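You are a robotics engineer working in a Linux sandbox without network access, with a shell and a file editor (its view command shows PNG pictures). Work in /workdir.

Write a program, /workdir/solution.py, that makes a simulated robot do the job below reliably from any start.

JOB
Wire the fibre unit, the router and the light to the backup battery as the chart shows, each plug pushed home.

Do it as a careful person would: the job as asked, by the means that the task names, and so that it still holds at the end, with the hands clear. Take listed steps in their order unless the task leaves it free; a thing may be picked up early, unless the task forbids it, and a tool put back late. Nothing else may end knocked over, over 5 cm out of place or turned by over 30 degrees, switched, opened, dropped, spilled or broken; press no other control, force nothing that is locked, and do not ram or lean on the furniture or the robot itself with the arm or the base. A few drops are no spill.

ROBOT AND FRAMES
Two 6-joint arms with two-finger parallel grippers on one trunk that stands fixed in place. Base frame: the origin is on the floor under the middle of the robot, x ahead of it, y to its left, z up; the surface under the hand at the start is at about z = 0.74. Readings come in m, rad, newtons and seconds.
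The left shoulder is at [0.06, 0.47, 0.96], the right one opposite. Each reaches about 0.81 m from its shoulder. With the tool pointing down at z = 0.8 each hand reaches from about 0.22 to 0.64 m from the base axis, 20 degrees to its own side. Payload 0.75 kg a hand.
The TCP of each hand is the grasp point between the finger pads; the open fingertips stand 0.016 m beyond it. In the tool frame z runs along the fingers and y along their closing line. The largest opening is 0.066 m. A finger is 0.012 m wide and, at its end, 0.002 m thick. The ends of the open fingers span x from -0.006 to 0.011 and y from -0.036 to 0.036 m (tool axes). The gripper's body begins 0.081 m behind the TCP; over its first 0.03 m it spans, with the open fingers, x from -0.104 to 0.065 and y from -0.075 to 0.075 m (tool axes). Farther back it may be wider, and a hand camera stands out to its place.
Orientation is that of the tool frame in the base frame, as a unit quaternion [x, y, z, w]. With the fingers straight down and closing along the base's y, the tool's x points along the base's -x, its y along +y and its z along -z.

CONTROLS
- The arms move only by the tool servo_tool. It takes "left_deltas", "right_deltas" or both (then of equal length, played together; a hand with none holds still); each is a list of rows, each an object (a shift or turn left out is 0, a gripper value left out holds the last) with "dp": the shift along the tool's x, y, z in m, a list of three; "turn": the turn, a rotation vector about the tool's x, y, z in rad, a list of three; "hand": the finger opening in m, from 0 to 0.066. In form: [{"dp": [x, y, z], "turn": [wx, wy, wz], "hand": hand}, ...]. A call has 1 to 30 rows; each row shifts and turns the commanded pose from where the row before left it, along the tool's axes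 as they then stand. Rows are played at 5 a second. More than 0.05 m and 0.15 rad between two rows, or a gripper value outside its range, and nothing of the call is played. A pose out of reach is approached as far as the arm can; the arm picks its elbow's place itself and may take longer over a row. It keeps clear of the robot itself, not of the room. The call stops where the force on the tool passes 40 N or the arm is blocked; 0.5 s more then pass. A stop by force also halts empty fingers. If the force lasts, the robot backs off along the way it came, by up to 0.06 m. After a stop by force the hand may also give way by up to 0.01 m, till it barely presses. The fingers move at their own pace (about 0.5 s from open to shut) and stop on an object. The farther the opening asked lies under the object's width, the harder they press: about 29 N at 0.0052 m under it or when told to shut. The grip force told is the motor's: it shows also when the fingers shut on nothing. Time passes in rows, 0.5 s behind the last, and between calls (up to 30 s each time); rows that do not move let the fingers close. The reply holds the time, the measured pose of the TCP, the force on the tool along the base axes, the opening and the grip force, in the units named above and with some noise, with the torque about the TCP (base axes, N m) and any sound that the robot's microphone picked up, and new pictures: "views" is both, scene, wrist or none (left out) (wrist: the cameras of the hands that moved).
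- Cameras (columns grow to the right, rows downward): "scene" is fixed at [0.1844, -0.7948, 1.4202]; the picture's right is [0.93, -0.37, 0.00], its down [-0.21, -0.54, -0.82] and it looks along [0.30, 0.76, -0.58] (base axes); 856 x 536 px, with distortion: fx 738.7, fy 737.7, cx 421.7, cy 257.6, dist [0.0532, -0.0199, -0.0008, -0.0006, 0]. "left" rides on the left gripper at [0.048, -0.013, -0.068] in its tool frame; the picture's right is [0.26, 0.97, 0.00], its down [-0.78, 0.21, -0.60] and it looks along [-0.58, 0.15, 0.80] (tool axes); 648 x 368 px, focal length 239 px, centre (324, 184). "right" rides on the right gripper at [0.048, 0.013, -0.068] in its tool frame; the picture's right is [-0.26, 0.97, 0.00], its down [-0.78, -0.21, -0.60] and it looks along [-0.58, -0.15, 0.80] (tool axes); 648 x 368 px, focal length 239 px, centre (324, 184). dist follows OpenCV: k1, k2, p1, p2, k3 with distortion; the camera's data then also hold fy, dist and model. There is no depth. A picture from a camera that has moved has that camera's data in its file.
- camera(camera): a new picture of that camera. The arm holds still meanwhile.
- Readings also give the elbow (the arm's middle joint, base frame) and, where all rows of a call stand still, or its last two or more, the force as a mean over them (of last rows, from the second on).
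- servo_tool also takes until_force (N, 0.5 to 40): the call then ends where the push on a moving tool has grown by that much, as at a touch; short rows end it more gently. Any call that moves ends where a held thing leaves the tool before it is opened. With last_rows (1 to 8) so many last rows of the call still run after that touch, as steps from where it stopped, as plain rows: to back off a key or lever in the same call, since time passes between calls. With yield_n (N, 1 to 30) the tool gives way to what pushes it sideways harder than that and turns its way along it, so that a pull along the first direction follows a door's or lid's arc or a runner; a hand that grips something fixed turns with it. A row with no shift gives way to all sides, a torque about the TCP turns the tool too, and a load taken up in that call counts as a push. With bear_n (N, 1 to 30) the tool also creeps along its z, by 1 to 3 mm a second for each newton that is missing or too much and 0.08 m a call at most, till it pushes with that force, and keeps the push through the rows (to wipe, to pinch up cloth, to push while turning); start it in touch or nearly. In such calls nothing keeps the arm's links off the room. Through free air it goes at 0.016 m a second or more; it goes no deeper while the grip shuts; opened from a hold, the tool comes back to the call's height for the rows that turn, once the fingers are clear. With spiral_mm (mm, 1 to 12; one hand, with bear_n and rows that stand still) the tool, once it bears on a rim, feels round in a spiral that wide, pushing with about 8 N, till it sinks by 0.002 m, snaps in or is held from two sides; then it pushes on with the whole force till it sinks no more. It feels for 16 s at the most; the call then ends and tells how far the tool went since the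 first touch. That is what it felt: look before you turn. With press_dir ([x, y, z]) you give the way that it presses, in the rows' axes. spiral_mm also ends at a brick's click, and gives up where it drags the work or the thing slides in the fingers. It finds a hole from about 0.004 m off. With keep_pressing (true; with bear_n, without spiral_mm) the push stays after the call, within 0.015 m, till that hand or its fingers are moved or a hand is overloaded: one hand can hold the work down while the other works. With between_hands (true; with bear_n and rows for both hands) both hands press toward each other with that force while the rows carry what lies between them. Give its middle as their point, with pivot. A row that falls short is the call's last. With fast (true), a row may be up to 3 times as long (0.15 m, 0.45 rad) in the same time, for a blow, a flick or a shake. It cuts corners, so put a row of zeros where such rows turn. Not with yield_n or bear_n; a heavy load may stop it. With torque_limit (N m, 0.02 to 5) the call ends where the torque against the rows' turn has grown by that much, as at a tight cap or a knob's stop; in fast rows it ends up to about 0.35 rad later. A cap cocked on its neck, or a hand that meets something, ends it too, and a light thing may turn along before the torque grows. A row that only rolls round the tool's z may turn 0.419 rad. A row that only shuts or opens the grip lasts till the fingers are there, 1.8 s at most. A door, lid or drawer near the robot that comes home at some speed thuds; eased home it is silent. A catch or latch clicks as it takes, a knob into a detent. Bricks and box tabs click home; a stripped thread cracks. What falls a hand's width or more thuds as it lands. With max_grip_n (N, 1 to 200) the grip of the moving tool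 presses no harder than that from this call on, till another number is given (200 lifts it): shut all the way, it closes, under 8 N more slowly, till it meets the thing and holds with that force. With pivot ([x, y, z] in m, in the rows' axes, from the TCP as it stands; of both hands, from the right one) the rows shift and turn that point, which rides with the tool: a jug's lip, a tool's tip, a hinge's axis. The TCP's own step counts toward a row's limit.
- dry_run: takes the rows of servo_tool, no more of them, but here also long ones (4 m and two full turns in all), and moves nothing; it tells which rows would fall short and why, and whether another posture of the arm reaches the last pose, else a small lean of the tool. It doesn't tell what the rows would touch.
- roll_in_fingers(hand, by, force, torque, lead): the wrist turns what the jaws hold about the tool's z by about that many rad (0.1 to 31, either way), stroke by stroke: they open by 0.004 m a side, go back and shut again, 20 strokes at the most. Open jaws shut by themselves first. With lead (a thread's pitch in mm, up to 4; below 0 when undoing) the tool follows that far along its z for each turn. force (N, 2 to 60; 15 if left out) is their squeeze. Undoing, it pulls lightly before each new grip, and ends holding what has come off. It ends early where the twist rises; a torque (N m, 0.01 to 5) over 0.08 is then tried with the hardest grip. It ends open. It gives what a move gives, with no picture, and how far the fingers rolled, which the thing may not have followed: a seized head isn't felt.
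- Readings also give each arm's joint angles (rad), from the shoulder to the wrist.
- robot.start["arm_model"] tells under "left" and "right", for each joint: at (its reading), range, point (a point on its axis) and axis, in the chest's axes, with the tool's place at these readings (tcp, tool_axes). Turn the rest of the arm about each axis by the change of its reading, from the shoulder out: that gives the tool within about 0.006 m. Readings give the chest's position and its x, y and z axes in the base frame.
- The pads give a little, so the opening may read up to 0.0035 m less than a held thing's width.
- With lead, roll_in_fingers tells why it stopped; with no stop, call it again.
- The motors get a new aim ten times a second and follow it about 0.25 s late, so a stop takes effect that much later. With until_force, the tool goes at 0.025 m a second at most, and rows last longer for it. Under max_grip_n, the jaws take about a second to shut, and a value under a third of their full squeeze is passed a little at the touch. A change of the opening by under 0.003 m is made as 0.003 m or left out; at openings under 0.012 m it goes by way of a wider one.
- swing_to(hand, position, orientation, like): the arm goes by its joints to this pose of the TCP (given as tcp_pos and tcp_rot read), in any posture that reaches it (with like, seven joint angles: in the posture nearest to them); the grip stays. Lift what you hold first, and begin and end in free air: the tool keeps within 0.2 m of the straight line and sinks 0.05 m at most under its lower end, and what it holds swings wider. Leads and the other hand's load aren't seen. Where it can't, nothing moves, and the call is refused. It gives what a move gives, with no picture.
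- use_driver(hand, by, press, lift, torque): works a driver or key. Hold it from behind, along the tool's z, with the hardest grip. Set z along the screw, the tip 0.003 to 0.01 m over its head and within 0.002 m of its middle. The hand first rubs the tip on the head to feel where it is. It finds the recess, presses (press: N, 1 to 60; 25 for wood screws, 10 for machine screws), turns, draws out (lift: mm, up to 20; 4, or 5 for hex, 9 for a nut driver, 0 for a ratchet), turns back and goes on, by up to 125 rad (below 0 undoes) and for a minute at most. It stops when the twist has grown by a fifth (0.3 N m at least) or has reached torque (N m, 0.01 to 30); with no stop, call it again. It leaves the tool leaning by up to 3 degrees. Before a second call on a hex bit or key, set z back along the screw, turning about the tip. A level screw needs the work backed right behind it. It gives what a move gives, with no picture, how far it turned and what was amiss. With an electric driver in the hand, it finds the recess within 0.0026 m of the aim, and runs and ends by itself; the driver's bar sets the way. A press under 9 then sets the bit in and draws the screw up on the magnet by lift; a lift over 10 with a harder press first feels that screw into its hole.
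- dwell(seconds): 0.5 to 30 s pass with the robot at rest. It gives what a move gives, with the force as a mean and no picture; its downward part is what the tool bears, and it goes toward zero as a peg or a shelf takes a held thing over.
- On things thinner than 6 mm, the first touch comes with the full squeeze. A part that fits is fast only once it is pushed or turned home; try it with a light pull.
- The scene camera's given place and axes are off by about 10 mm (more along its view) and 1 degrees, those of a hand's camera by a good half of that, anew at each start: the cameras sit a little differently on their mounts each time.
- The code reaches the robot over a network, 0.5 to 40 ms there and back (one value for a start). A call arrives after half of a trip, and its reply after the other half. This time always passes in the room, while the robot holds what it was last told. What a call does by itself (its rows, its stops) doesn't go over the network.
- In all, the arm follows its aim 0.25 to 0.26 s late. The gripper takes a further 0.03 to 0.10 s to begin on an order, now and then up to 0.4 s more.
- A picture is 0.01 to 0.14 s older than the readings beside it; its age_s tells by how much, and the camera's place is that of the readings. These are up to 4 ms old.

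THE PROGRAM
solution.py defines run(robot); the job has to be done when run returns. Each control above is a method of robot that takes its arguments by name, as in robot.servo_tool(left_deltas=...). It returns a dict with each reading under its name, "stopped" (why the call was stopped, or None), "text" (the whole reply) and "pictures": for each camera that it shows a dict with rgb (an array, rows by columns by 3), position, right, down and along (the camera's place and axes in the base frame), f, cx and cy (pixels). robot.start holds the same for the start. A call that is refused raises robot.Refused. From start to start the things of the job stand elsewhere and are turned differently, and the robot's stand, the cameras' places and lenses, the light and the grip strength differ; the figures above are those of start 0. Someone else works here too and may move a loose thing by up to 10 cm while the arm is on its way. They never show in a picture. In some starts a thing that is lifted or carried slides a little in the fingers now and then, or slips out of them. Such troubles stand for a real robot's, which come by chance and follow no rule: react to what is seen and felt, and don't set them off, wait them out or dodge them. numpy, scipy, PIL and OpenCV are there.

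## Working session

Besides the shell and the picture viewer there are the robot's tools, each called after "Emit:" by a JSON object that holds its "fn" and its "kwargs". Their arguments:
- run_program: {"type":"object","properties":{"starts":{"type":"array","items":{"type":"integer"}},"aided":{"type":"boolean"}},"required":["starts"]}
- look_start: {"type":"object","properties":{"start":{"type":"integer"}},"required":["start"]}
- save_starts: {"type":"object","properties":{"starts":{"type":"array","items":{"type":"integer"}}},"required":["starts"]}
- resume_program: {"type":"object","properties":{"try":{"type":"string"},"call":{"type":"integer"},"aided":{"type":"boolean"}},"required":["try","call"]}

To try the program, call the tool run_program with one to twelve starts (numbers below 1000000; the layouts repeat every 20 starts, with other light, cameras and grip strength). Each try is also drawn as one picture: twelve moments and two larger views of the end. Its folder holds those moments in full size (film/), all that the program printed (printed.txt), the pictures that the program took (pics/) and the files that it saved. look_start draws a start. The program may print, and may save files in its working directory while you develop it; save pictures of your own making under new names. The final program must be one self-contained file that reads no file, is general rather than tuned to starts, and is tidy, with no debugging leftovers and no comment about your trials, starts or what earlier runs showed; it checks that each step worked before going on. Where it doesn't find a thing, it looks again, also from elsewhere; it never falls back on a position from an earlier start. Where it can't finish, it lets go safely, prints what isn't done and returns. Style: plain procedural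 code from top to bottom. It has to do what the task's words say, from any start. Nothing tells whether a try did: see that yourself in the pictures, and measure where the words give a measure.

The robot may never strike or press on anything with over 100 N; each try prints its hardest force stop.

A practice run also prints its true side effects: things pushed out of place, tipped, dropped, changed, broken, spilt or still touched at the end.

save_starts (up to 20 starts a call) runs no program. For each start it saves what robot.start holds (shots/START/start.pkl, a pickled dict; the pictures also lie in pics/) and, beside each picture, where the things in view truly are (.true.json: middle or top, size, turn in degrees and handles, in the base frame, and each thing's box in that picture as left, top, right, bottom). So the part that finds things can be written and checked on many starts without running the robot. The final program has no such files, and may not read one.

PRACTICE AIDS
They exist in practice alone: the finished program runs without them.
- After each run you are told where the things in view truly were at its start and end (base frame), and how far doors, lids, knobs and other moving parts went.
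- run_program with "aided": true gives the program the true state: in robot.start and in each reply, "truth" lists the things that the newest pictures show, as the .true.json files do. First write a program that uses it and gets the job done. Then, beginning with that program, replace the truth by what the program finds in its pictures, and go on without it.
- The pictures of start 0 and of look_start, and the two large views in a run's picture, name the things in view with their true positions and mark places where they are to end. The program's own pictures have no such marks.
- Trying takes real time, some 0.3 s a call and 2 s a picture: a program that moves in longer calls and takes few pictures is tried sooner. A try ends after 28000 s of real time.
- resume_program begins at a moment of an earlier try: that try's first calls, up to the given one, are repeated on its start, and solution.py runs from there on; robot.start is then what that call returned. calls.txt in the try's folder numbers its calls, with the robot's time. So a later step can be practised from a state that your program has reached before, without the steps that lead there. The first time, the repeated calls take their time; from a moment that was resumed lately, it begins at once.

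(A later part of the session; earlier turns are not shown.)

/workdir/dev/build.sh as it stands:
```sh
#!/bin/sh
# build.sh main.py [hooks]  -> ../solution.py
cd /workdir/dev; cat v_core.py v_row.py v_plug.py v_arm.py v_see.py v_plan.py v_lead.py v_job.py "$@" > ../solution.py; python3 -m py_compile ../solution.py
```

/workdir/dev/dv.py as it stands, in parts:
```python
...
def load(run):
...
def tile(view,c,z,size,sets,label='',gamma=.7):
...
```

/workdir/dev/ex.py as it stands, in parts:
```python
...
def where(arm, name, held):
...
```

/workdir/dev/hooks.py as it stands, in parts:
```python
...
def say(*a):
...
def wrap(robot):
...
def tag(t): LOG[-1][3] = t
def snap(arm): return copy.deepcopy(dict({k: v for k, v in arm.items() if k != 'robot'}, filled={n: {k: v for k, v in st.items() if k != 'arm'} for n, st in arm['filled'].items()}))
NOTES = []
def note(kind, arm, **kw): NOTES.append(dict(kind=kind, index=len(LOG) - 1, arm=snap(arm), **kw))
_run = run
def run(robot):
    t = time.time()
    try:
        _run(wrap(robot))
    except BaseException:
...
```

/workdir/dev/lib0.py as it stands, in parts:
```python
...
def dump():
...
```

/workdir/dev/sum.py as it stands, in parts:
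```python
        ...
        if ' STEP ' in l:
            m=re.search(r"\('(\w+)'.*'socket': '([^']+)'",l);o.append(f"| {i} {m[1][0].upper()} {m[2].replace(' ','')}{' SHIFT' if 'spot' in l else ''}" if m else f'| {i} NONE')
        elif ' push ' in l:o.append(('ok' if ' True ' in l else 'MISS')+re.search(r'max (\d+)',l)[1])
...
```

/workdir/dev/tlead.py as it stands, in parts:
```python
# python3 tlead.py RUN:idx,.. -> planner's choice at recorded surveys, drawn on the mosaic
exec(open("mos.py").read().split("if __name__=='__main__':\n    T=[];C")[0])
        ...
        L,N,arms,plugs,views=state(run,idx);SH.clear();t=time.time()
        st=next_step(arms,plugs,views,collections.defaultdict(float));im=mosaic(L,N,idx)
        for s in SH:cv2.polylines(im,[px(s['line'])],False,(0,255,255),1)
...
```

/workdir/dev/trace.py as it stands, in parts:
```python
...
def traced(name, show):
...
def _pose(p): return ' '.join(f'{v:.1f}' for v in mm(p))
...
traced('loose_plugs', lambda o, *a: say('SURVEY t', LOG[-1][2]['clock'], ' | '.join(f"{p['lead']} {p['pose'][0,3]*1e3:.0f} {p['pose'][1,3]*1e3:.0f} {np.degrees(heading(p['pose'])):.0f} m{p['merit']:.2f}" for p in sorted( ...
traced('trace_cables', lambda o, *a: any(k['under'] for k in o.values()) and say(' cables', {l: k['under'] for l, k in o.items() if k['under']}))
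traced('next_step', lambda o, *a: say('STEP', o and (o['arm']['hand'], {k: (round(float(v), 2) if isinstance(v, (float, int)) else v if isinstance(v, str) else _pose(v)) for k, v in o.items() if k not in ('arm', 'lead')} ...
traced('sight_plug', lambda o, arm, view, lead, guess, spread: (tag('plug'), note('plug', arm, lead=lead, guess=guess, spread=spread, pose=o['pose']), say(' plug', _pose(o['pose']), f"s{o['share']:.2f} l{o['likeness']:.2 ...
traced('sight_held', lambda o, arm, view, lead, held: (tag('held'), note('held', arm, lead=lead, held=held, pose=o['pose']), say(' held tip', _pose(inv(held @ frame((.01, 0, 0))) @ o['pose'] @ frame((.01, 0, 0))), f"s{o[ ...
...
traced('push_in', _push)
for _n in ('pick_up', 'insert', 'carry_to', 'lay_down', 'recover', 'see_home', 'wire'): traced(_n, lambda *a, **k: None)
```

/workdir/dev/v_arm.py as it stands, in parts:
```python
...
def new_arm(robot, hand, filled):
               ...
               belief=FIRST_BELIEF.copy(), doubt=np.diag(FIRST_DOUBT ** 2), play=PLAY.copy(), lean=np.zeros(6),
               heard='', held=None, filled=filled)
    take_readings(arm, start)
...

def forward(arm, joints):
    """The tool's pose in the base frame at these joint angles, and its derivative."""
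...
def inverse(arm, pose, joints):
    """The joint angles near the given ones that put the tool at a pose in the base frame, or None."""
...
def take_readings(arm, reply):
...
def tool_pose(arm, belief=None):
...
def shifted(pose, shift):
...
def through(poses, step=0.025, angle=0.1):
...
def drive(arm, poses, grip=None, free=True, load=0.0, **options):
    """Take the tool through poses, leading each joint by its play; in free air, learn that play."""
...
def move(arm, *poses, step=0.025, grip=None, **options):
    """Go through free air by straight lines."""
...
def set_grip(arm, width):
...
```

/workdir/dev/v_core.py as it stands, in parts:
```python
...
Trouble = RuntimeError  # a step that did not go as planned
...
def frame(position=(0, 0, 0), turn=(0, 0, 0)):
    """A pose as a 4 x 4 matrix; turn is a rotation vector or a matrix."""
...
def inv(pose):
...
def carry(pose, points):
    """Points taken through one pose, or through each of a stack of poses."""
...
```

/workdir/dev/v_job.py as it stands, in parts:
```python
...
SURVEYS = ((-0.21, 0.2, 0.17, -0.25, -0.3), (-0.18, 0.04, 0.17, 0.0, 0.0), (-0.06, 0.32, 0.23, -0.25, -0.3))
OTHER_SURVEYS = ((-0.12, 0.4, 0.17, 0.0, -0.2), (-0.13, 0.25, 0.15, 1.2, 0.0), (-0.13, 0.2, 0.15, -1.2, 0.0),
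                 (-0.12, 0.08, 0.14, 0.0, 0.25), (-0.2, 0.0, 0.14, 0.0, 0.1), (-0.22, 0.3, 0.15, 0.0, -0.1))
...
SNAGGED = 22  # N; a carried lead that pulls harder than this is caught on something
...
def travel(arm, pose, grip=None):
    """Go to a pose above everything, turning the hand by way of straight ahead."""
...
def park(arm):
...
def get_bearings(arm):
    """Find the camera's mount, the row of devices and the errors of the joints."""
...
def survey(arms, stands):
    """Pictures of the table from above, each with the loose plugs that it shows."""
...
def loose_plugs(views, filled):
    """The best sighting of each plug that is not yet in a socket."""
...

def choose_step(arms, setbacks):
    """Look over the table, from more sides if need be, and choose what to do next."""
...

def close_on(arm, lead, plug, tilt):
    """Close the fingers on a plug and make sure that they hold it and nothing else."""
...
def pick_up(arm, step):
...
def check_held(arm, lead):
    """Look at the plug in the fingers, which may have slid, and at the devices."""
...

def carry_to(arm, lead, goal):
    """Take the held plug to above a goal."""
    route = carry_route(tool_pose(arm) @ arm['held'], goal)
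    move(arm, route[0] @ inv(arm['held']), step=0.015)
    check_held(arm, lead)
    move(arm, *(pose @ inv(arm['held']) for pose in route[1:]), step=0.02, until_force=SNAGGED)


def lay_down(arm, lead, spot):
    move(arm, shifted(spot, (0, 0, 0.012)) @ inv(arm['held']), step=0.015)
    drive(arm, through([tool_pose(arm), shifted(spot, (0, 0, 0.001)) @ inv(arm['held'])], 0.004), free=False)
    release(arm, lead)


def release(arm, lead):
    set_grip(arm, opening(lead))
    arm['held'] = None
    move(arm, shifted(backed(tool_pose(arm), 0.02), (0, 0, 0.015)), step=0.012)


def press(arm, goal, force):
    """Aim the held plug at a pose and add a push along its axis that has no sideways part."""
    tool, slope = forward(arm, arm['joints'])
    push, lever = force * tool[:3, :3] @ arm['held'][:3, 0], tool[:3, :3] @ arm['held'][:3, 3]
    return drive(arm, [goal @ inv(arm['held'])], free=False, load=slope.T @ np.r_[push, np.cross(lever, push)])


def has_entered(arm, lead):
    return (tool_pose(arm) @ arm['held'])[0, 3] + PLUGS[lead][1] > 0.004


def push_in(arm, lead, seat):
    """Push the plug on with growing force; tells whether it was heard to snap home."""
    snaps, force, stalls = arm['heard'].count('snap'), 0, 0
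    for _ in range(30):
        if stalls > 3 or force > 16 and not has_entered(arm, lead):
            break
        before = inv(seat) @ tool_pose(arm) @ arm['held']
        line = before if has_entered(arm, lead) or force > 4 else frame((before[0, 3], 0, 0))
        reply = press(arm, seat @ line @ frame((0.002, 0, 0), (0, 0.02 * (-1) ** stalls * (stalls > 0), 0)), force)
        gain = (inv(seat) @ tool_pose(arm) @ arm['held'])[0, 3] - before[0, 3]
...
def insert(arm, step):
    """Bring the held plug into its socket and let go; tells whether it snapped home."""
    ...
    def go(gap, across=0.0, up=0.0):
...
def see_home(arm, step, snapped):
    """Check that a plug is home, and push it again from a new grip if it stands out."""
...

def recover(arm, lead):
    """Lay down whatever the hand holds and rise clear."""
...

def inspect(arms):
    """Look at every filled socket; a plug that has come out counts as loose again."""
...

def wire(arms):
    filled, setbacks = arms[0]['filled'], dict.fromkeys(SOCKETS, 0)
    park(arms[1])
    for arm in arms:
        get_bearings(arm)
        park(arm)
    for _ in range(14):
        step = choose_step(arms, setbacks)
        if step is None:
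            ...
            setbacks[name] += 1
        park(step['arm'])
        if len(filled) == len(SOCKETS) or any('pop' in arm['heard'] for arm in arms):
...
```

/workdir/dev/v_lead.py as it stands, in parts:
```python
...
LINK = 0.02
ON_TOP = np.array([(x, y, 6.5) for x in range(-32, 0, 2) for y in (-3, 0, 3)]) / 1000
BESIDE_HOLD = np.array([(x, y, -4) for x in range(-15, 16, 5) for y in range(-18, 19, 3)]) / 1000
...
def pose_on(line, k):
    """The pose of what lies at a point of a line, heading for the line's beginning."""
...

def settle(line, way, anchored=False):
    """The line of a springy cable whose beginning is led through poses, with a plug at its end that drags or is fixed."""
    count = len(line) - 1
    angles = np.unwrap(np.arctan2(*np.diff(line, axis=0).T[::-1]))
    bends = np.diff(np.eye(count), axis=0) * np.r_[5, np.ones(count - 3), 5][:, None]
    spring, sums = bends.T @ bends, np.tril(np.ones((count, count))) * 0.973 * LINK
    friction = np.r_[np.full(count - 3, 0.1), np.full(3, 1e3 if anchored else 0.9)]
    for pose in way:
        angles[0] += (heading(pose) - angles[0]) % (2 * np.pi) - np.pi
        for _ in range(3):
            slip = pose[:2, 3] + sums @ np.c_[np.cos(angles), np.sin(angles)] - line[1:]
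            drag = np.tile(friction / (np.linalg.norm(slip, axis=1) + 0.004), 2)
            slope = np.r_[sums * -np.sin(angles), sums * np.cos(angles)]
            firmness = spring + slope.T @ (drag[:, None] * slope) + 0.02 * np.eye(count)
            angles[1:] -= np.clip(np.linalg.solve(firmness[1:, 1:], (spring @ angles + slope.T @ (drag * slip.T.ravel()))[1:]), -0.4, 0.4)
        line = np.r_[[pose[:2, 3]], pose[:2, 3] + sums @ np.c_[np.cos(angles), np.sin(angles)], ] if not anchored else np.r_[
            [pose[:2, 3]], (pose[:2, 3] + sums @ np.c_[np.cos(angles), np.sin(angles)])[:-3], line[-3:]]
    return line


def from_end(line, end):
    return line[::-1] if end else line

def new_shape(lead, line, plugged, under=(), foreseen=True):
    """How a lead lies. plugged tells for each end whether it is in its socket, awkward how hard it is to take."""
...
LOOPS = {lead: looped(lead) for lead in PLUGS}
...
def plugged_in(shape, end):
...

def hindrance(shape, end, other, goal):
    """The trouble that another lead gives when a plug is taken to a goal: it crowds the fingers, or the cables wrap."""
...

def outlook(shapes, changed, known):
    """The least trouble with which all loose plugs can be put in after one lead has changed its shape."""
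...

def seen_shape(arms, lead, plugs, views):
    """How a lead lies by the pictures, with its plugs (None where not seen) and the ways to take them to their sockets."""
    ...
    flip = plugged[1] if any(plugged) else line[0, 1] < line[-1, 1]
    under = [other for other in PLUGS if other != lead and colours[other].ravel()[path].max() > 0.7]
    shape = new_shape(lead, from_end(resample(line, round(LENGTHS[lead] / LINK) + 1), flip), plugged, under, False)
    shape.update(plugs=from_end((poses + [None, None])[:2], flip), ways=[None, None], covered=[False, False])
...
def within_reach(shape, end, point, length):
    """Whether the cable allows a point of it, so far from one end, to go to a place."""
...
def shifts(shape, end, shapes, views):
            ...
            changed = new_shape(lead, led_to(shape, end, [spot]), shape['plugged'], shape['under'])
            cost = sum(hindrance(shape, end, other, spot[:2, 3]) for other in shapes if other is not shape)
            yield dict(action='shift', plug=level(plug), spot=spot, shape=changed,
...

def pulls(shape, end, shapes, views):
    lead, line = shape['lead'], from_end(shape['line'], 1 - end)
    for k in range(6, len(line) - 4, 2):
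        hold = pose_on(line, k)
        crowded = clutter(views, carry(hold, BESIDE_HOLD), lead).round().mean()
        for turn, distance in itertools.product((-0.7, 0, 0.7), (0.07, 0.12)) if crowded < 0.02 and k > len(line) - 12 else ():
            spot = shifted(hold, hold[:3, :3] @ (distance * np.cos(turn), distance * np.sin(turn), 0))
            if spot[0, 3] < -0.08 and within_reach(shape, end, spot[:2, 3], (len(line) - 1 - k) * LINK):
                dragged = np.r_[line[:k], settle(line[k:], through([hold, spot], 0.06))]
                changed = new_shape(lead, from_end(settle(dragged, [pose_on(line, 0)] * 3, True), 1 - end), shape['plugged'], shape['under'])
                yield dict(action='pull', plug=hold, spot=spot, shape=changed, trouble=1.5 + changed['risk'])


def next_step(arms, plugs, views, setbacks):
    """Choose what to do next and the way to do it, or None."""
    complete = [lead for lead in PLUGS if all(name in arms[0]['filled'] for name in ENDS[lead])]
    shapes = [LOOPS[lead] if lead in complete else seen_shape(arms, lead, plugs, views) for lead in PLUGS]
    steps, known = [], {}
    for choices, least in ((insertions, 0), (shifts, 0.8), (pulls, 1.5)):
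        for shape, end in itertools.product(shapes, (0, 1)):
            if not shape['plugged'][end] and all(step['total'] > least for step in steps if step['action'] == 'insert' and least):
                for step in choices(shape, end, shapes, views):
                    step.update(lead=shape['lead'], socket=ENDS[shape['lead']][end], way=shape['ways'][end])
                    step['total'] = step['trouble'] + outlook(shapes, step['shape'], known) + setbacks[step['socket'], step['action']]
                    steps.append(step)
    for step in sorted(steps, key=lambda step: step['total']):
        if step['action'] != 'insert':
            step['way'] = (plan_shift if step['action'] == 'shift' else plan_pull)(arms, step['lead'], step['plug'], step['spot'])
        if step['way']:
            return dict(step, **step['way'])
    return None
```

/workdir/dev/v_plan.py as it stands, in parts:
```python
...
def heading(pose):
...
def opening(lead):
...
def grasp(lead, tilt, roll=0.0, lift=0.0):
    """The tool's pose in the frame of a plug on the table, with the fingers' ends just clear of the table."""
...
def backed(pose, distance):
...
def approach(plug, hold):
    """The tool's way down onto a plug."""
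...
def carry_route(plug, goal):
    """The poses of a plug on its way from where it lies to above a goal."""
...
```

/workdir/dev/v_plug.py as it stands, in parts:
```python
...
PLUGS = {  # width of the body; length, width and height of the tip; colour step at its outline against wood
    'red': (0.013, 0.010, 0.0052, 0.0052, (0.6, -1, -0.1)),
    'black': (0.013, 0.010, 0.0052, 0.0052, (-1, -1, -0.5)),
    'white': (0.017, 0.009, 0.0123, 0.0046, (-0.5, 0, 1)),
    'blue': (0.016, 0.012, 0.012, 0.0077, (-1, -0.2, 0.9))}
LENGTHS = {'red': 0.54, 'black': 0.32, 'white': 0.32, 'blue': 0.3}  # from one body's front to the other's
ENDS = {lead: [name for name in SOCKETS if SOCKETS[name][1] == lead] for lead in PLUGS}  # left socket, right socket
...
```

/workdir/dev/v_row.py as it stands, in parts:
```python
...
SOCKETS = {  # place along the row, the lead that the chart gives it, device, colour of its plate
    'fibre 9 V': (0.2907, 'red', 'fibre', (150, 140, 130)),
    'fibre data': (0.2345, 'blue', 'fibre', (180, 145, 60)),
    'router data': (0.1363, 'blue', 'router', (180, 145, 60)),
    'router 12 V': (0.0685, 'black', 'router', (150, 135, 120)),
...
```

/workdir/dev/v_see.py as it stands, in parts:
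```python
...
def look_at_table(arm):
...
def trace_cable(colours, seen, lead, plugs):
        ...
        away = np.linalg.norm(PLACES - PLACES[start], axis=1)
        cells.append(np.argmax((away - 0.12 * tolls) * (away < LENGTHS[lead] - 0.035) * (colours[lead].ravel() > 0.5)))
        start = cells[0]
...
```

View /workdir/tmp/a.png

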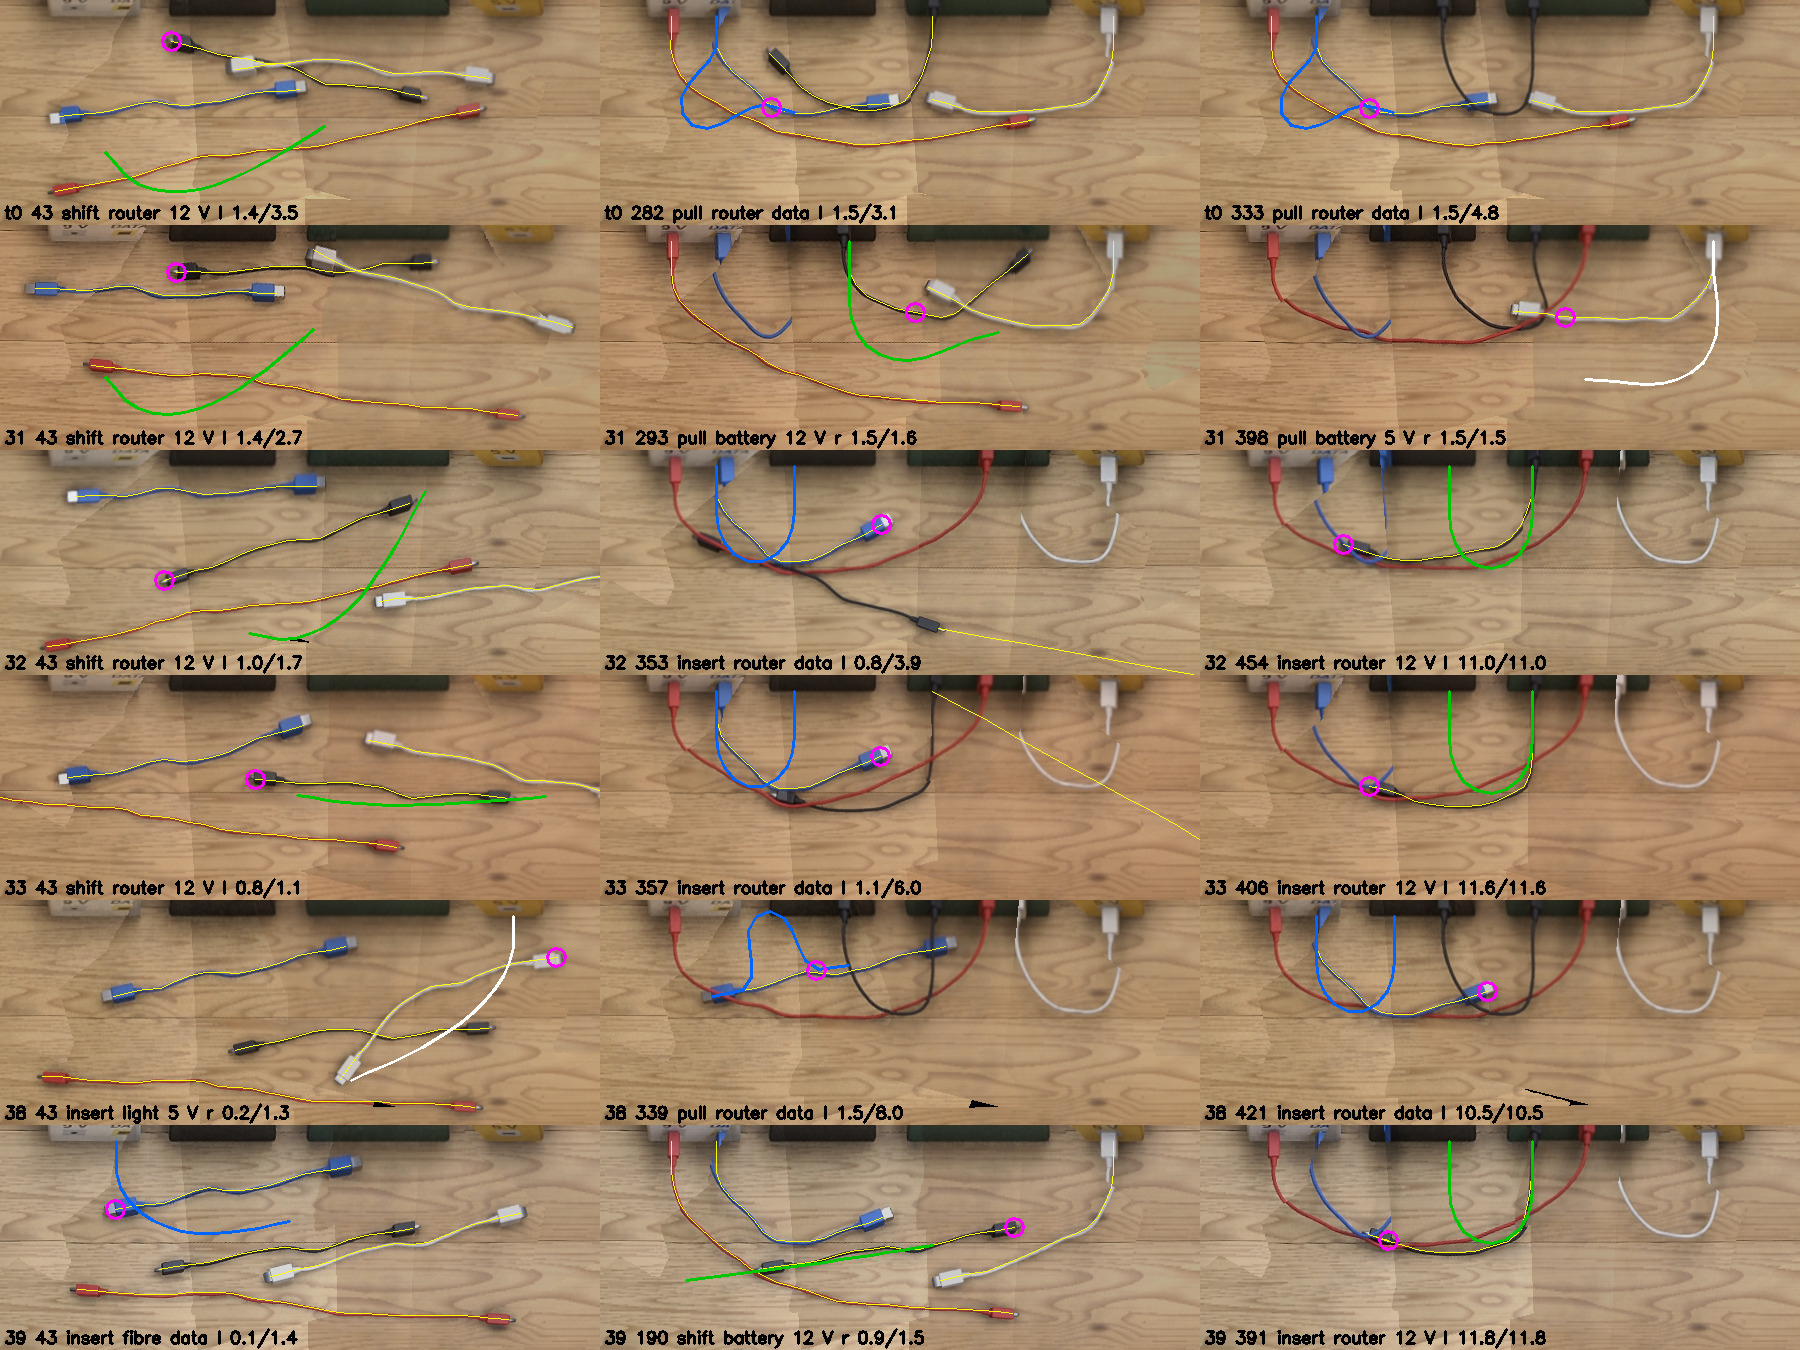

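```bash
cd /workdir/dev; cat > ed.py <<'EOF'
def sub(f,a,b):
    s=open(f).read();assert s.count(a)==1,(f,a,s.count(a));open(f,'w').write(s.replace(a,b))
def cut(f,a,b,new):
    s=open(f).read();i=s.index(a);j=s.index(b,i) if b else len(s);open(f,'w').write(s[:i]+new+s[j:])
EOF
python3 - <<'EOF'
from ed import *
sub('v_see.py',"cells.append(np.argmax((away - 0.12 * tolls) * (away < LENGTHS[lead] - 0.035) * (colours[lead].ravel() > 0.5)))",
"cells.append(np.where((away < LENGTHS[lead] - 0.035) & (colours[lead].ravel() > 0.5), away - 0.15 * tolls, -np.inf).argmax())")
sub('v_lead.py',"range(-32, 0, 2)","range(-32, -7, 2)")
cut('v_lead.py',"def settle(","def from_end",'''def settle(line, way, anchored=False):
    """The line of a springy cable whose beginning is led through poses, with a plug at its end that drags or is fixed."""
    count = len(line) - 1
    angles = np.unwrap(np.arctan2(*np.diff(line, axis=0).T[::-1]))
    bends = np.diff(np.eye(count), axis=0) * np.r_[5, np.ones(count - 3), 5][:, None]
    spring, sums = bends.T @ bends, np.tril(np.ones((count, count))) * 0.973 * LINK
    friction = np.r_[np.full(count - 3, 0.1), np.full(3, 1e3 if anchored else 0.9)]
    for pose in way:
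        angles[0] += (heading(pose) - angles[0]) % (2 * np.pi) - np.pi
        for _ in range(3):
            slip = pose[:2, 3] + sums @ np.c_[np.cos(angles), np.sin(angles)] - line[1:]
            drag = np.tile(friction / (np.linalg.norm(slip, axis=1) + 0.004), 2)
            slope = np.r_[sums * -np.sin(angles), sums * np.cos(angles)]
            firmness = spring + slope.T @ (drag[:, None] * slope) + 0.02 * np.eye(count)
            torque = spring @ angles + slope.T @ (drag * slip.T.ravel())
            angles[1:] -= np.clip(np.linalg.solve(firmness[1:, 1:], torque[1:]), -0.4, 0.4)
        moved = pose[:2, 3] + np.r_[[(0, 0)], sums @ np.c_[np.cos(angles), np.sin(angles)]]
        line = np.r_[moved[:-3], (line if anchored else moved)[-3:]]
    return line


''')
cut('v_lead.py',"def hindrance","def outlook",'''def meets(first, last, shape):
    return cdist(np.linspace(first, last, 80), shape['fine']).min() < 0.005


def hindrance(shape, end, changed, other):
    """The trouble that another lead gives when a plug is moved: it crowds the fingers, wraps, or stops the trailing plug."""
    line, new = from_end(shape['fine'], end), from_end(changed['fine'], end)
    gaps = cdist(line[:len(line) - 20 * shape['plugged'][1 - end]], other['fine']).min(1)
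    above, fixed = other['foreseen'] or other['lead'] in shape['under'], any(other['plugged'])
    blur = 0.008 if shape['foreseen'] or other['foreseen'] else 0.003
    cost = (0.8 + 1.1 * above + 1.1 * fixed) / (1 + np.exp(min((gaps[1:7].min() - 0.019) / blur, 30)))
    if above and gaps.min() < 0.005:
        return cost + 0.4 + meets(line[3], new[10], other) * (0.6 + 2 * fixed)
    return cost + 0.6 * (np.linalg.norm(new[-3] - line[-3]) > 0.015 and meets(line[-3], new[-3], other))


def trouble_with(shape, end, shapes):
    """The trouble of taking one plug of a lead to its socket."""
    changed = plugged_in(shape, end)
    cost = shape['awkward'][end] + changed['risk']
    for other in shapes:
        if other['lead'] != shape['lead']:
            if (end, id(other)) not in shape['hindered']:
                shape['hindered'][end, id(other)] = hindrance(shape, end, changed, other)
            cost += shape['hindered'][end, id(other)]
    return cost


''')
sub('v_lead.py',"hindrance(shape, end, other, spot[:2, 3])","hindrance(shape, end, changed, other)")
sub('v_lead.py',"def seen_shape(arms, lead, plugs, views):","def seen_shape(arms, lead, plugs, views, history):")
sub('v_lead.py',"    under = [other for other in PLUGS if other != lead and colours[other].ravel()[path].max() > 0.7]\n",
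"""    since = {step['lead'] for step in itertools.takewhile(lambda step: step['lead'] != lead, (s for s in history[::-1] if s['done']))}
    under = [other for other in PLUGS if other != lead and (other in since or colours[other].ravel()[path].max() > 0.7)]
""")
cut('v_lead.py',"def pulls(",None,'''def pulls(shape, end, shapes, views):
    lead, line = shape['lead'], from_end(shape['line'], 1 - end)
    for k in range(max(5, len(line) - 12), len(line) - 4):
        hold = pose_on(line, k)
        crowded = clutter(views, carry(hold, BESIDE_HOLD), lead).round().mean()
        for turn, distance in itertools.product((-0.8, 0, 0.8), (0.07, 0.12)):
            spot = shifted(hold, hold[:3, :3] @ (distance * np.cos(turn), distance * np.sin(turn), 0))
            if -0.23 < spot[0, 3] < -0.08 and within_reach(shape, end, spot[:2, 3], (len(line) - 1 - k) * LINK):
                dragged = np.r_[line[:k], settle(line[k:], through([hold, spot], 0.06))]
                changed = new_shape(lead, from_end(settle(dragged, [pose_on(line, 0)] * 3), 1 - end), shape['plugged'], shape['under'])
                cost = 12 * crowded + 0.4 * shape['plugged'][1 - end] * max(0, 7 - k)  # near its socket the cable hangs in the air
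                yield dict(action='pull', plug=hold, spot=spot, shape=changed, trouble=1.5 + cost + changed['risk'])


def reluctance(step, history):
    """What speaks against a step: the same was done before, or the same grip has just failed."""
    earlier = [old for old in history[::-1] if old['socket'] == step['socket']]
    failed = itertools.takewhile(lambda old: not old['done'], earlier)
    return (0.3 * sum(old['action'] == step['action'] != 'insert' for old in earlier)
            + sum(0.7 * ((old['action'] == 'pull') == (step['action'] == 'pull')) + 0.4 * (old['action'] == step['action']) for old in failed))


def next_step(arms, plugs, views, history):
    """Choose what to do next and the way to do it, or None."""
    complete = [lead for lead in PLUGS if all(name in arms[0]['filled'] for name in ENDS[lead])]
    shapes = [LOOPS[lead] if lead in complete else seen_shape(arms, lead, plugs, views, history) for lead in PLUGS]
    steps, known = [], {}
    for choices in (insertions, shifts, pulls):
        if choices is insertions or all(step['total'] > 0.8 for step in steps):
            for shape, end in itertools.product(shapes, (0, 1)):
                for step in () if shape['plugged'][end] else choices(shape, end, shapes, views):
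                    step.update(lead=shape['lead'], socket=ENDS[shape['lead']][end], way=shape['ways'][end])
                    steps.append(dict(step, total=step['trouble'] + outlook(shapes, step['shape'], known) + reluctance(step, history)))
    for step in sorted(steps, key=lambda step: step['total'])[:80]:
        if step['action'] != 'insert':
            step['way'] = (plan_shift if step['action'] == 'shift' else plan_pull)(arms, step['lead'], step['plug'], step['spot'])
        if step['way']:
            return dict(step, **step['way'])
    return None
''')
sub('tlead.py',"collections.defaultdict(float))","[dict(lead=SOCKETS[n][1],socket=n,action='insert',done=True) for n in arms[0]['filled']])")
# job
cut('v_job.py',"def choose_step","def close_on",'''def choose_step(arms, history):
    """Look over the table, from more sides if a plug is missing, and choose what to do next."""
    filled = arms[0]['filled']
    views = survey(arms, SURVEYS)
    plugs = loose_plugs(views, filled)
    if len(plugs) + len(filled) < len(SOCKETS):
        views += survey(arms, OTHER_SURVEYS)
        plugs = loose_plugs(views, filled)
    return next_step(arms, plugs, views, history)


''')
cut('v_job.py',"def carry_to","def press",'''def carry_to(arm, lead, goal):
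    """Take the held plug to above a goal, and keep the way back in mind."""
    for k, pose in enumerate(carry_route(tool_pose(arm) @ arm['held'], goal)):
        arm['way_back'].insert(0, tool_pose(arm))
        move(arm, pose @ inv(arm['held']), step=0.015, **({'until_force': SNAGGED} if k else {}))
        if k == 0:
            check_held(arm, lead)
    arm['way_back'].insert(0, tool_pose(arm))


def release(arm, lead):
    set_grip(arm, opening(lead))
    arm.update(held=None, way_back=[])
    move(arm, shifted(backed(tool_pose(arm), 0.02), (0, 0, 0.015)), step=0.012)


def shift_plug(arm, step):
    """Lay a plug down on another spot."""
    lead, spot = step['lead'], step['spot']
    pick_up(arm, step)
    carry_to(arm, lead, spot)
    move(arm, shifted(spot, (0, 0, 0.012)) @ inv(arm['held']), step=0.015)
    drive(arm, through([tool_pose(arm), shifted(spot, (0, 0, 0.001)) @ inv(arm['held'])], 0.004), free=False)
    release(arm, lead)


def pull_cable(arm, step):
    """Take a lead by its cable and drag it over the table, so that its plug comes free."""
    lead, place = step['lead'], step['plug']
    hold = grasp(lead, step['tilt'])
    above, first = approach(place, hold)[:2]
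    travel(arm, above, 0.016)
    move(arm, first)
    view = look_at_table(arm)
    strips = np.array([[(x, y, -4) for x in range(-30, 1, 3)] for y in range(-14, 15)]) / 1000
    colour = np.convolve(colours_at([view], carry(place, strips))[0][lead].mean(1), np.ones(5) / 5, 'same')
    if colour.max() < 0.4:
        raise Trouble(f'the {lead} cable is no longer where it was seen')
    tool = place @ frame((0, strips[colour.argmax(), 0, 1], -0.001)) @ hold
    move(arm, backed(tool, 0.03), backed(tool, 0.012), step=0.012)
    drive(arm, through([tool_pose(arm), tool], 0.004), free=False)
    set_grip(arm, 0.0)
    if not 0.002 < arm['width'] < 0.006:
        raise Trouble(f'the fingers did not close on the {lead} cable')
    move(arm, shifted(tool, (0, 0, 0.008)), shifted(step['spot'] @ hold, (0, 0, 0.007)), step=0.012, until_force=SNAGGED)
    release(arm, lead)


''')
cut('v_job.py',"def recover","def inspect",'''def plug_in(arm, step):
    pick_up(arm, step)
    see_home(arm, step, insert(arm, step))


def attempt(arm, step, action):
    """Do one action with a plug; after a mishap, put it back and let go. Tells whether it went well."""
    try:
        action(arm, step)
        return True
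    except Trouble as trouble:
        print(trouble)
    if arm['way_back'] and arm['width'] > 0.006:
        drive(arm, through([tool_pose(arm), *arm['way_back']], 0.012), free=False)
    release(arm, step['lead'])
    return False


''')
cut('v_job.py',"def wire","        park(step['arm'])",'''def wire(arms, history):
    filled = arms[0]['filled']
    while len(history) < 16:
        step = choose_step(arms, history)
        if step is None:
            raise Trouble('no loose plug was found that a hand can take')
        action = dict(insert=plug_in, shift=shift_plug, pull=pull_cable)[step['action']]
        history.append(dict(step, done=attempt(step['arm'], step, action)))
''')
sub('v_job.py',"        wire(arms)\n","""        park(arms[1])
        for arm in arms:
            get_bearings(arm)
            park(arm)
        wire(arms, [])
""")
sub('v_arm.py',"held=None, filled","held=None, way_back=[], filled")
cut('trace.py',"traced('trace_cables'","traced('sight_plug'",'''traced('seen_shape', lambda o, *a: (any(o['covered']) or max(a for a, p in zip(o['awkward'], o['plugged']) if not p) > 1) and say(' shape', o['lead'], o['under'], o['covered'], np.round(o['awkward'], 1)))
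traced('next_step', lambda o, arms, *a: (say('STEP', o and (o['arm']['hand'], {k: (round(float(v), 2) if isinstance(v, (float, int)) else v if isinstance(v, str) else _pose(v)) for k, v in o.items() if k not in ('arm', 'lead', 'shape', 'way')}), 'cpu', round(time.process_time())), [note('step', a, line=o and o['shape']['line'], lead=o and o['lead'], at=o and o['plug']) for a in arms]))
traced('pull_cable', lambda o, arm, step: say(' pulled'))
''')
sub('trace.py',"'lay_down', 'recover', ","'shift_plug', ")
sub('hooks.py',"{k: v for k, v in st.items() if k != 'arm'}","dict({k: v for k, v in st.items() if k not in ('arm', 'shape', 'way')}, hand=st['arm']['hand'])")
sub('hooks.py',"        _run(wrap(robot))","        (resume if robot.start['clock'] > 0 else _run)(wrap(robot))")
sub('hooks.py',"_run = run\n",'''def resume(robot):
    job = [j for j in pickle.load(open('/workdir/tmp/resume.pkl', 'rb')) if abs(j['clock'] - robot.start['clock']) < 1][0]
    arms = job['arms']; filled = arms[0]['filled']
    for arm in arms:
        arm.update(robot=robot, filled=filled, way_back=[]); take_readings(arm, robot.start)
    for n, st in filled.items():
        st['arm'] = arms[st['hand'] == 'right'] if 'hand' in st else arms[int(SOCKETS[n][0] < 0)]
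    wire(arms, [dict(lead=SOCKETS[n][1], socket=n, action='insert', done=True) for n in filled])
    print('filled', len(filled))
_run = run
''')
sub('sum.py',"""{' SHIFT' if 'spot' in l else ''}""","""{' PULL' if 'pull' in l else ' SHIFT' if 'spot' in l else ''}""")
EOF
cat > prep.py <<'EOF'
# python3 prep.py RUN:idx ... -> tmp/resume.pkl with the arms' state at that call
exec(open("dv.py").read())
J=[]
for a in sys.argv[1:]:
    run,idx=a.split(':');idx=int(idx);L,N=load(run);arms=[]
    for h in('left','right'):
        n=[n for n in N if n['index']<=idx and n['arm']['hand']==h][-1];arm=n['arm'];pose=forward(arm,arm['aim'])[0]
        for name,kw,r,t in L[n['index']+1:idx+1]:
            for row in kw.get(h+'_deltas',[]):pose=pose@frame(row.get('dp',(0,0,0)),row.get('turn',(0,0,0)))
        take_readings(arm,L[idx][2]);arm['aim']=inverse(arm,pose,arm['joints']);print(h,n['index'],(arm['aim']-arm['joints']).round(3));arms.append(arm)
    J.append(dict(clock=L[idx][2]['clock'],arms=arms))
pickle.dump(J,open('/workdir/tmp/resume.pkl','wb'))
EOF
./build.sh hooks.py trace.py; OMP_NUM_THREADS=1 python3 tlead.py 011_start0:43,282,333 012_start31:43,293,398 012_start32:43,353,454 012_start33:43,357,406 012_start38:43,339,421 012_start39:43,190,391; python3 prep.py 012_start39:391 012_start38:421 012_start31:398; sed -n 392,393p ../runs/012_start39/calls.txt | cut -c1-150
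```

```text
t0 43 shift battery 12 V r 1.7/3.5 8s black<white []
t0 282 shift router 12 V l 1.1/3.8 1s red<black,white white<black blue<red,black,white []
t0 333 pull router data l 1.5/7.3 1s red<black,white white<black blue<red,black,white []
31 43 shift router 12 V l 1.4/2.6 8s black<white []
31 293 pull battery 12 V l 1.5/1.7 2s red<black,white,blue black<white,blue white<black,blue []
31 398 pull battery 5 V r 1.5/1.5 1s white<red,black,blue []
32 43 shift router 12 V l 1.0/1.7 9s  []
32 353 shift battery 12 V r 1.3/5.1 2s black<red,white,blue blue<red,white []
32 454 pull router 12 V l 2.8/5.8 1s black<blue []
33 43 shift router 12 V l 0.8/1.1 9s  []
33 357 pull router 12 V l 1.5/5.6 1s black<red,white blue<red,black,white []
33 406 pull router 12 V l 1.5/4.6 1s black<red,white,blue ['router 12 V']
38 43 insert light 5 V r 0.2/1.3 9s black<white []
38 339 pull router data l 1.5/8.5 1s blue<red,black,white ['fibre data']
38 421 pull router data l 1.8/4.8 1s  []
39 43 insert battery 5 V r 0.2/1.4 8s  []
39 190 shift battery 9 V r 1.2/2.6 3s red<white,blue black<red,white,blue white<blue []
39 391 pull router 12 V l 3.3/6.4 1s black<red,white,blue ['router 12 V']
left 383 [-0.001 -0.01  -0.006 -0.011  0.008  0.008]
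right 390 [ 0.002 -0.01  -0.001 -0.017  0.004  0.015]
left 413 [ 0.001 -0.012  0.004 -0.014  0.     0.011]
right 420 [ 0.002 -0.021  0.    -0.013  0.011  0.012]
left 390 [-0.    -0.01   0.001 -0.012 -0.004  0.006]
right 397 [ 0.002 -0.012  0.004 -0.013  0.005  0.01 ]
392 585.0 s servo_tool
393 586.5 s servo_tool
```

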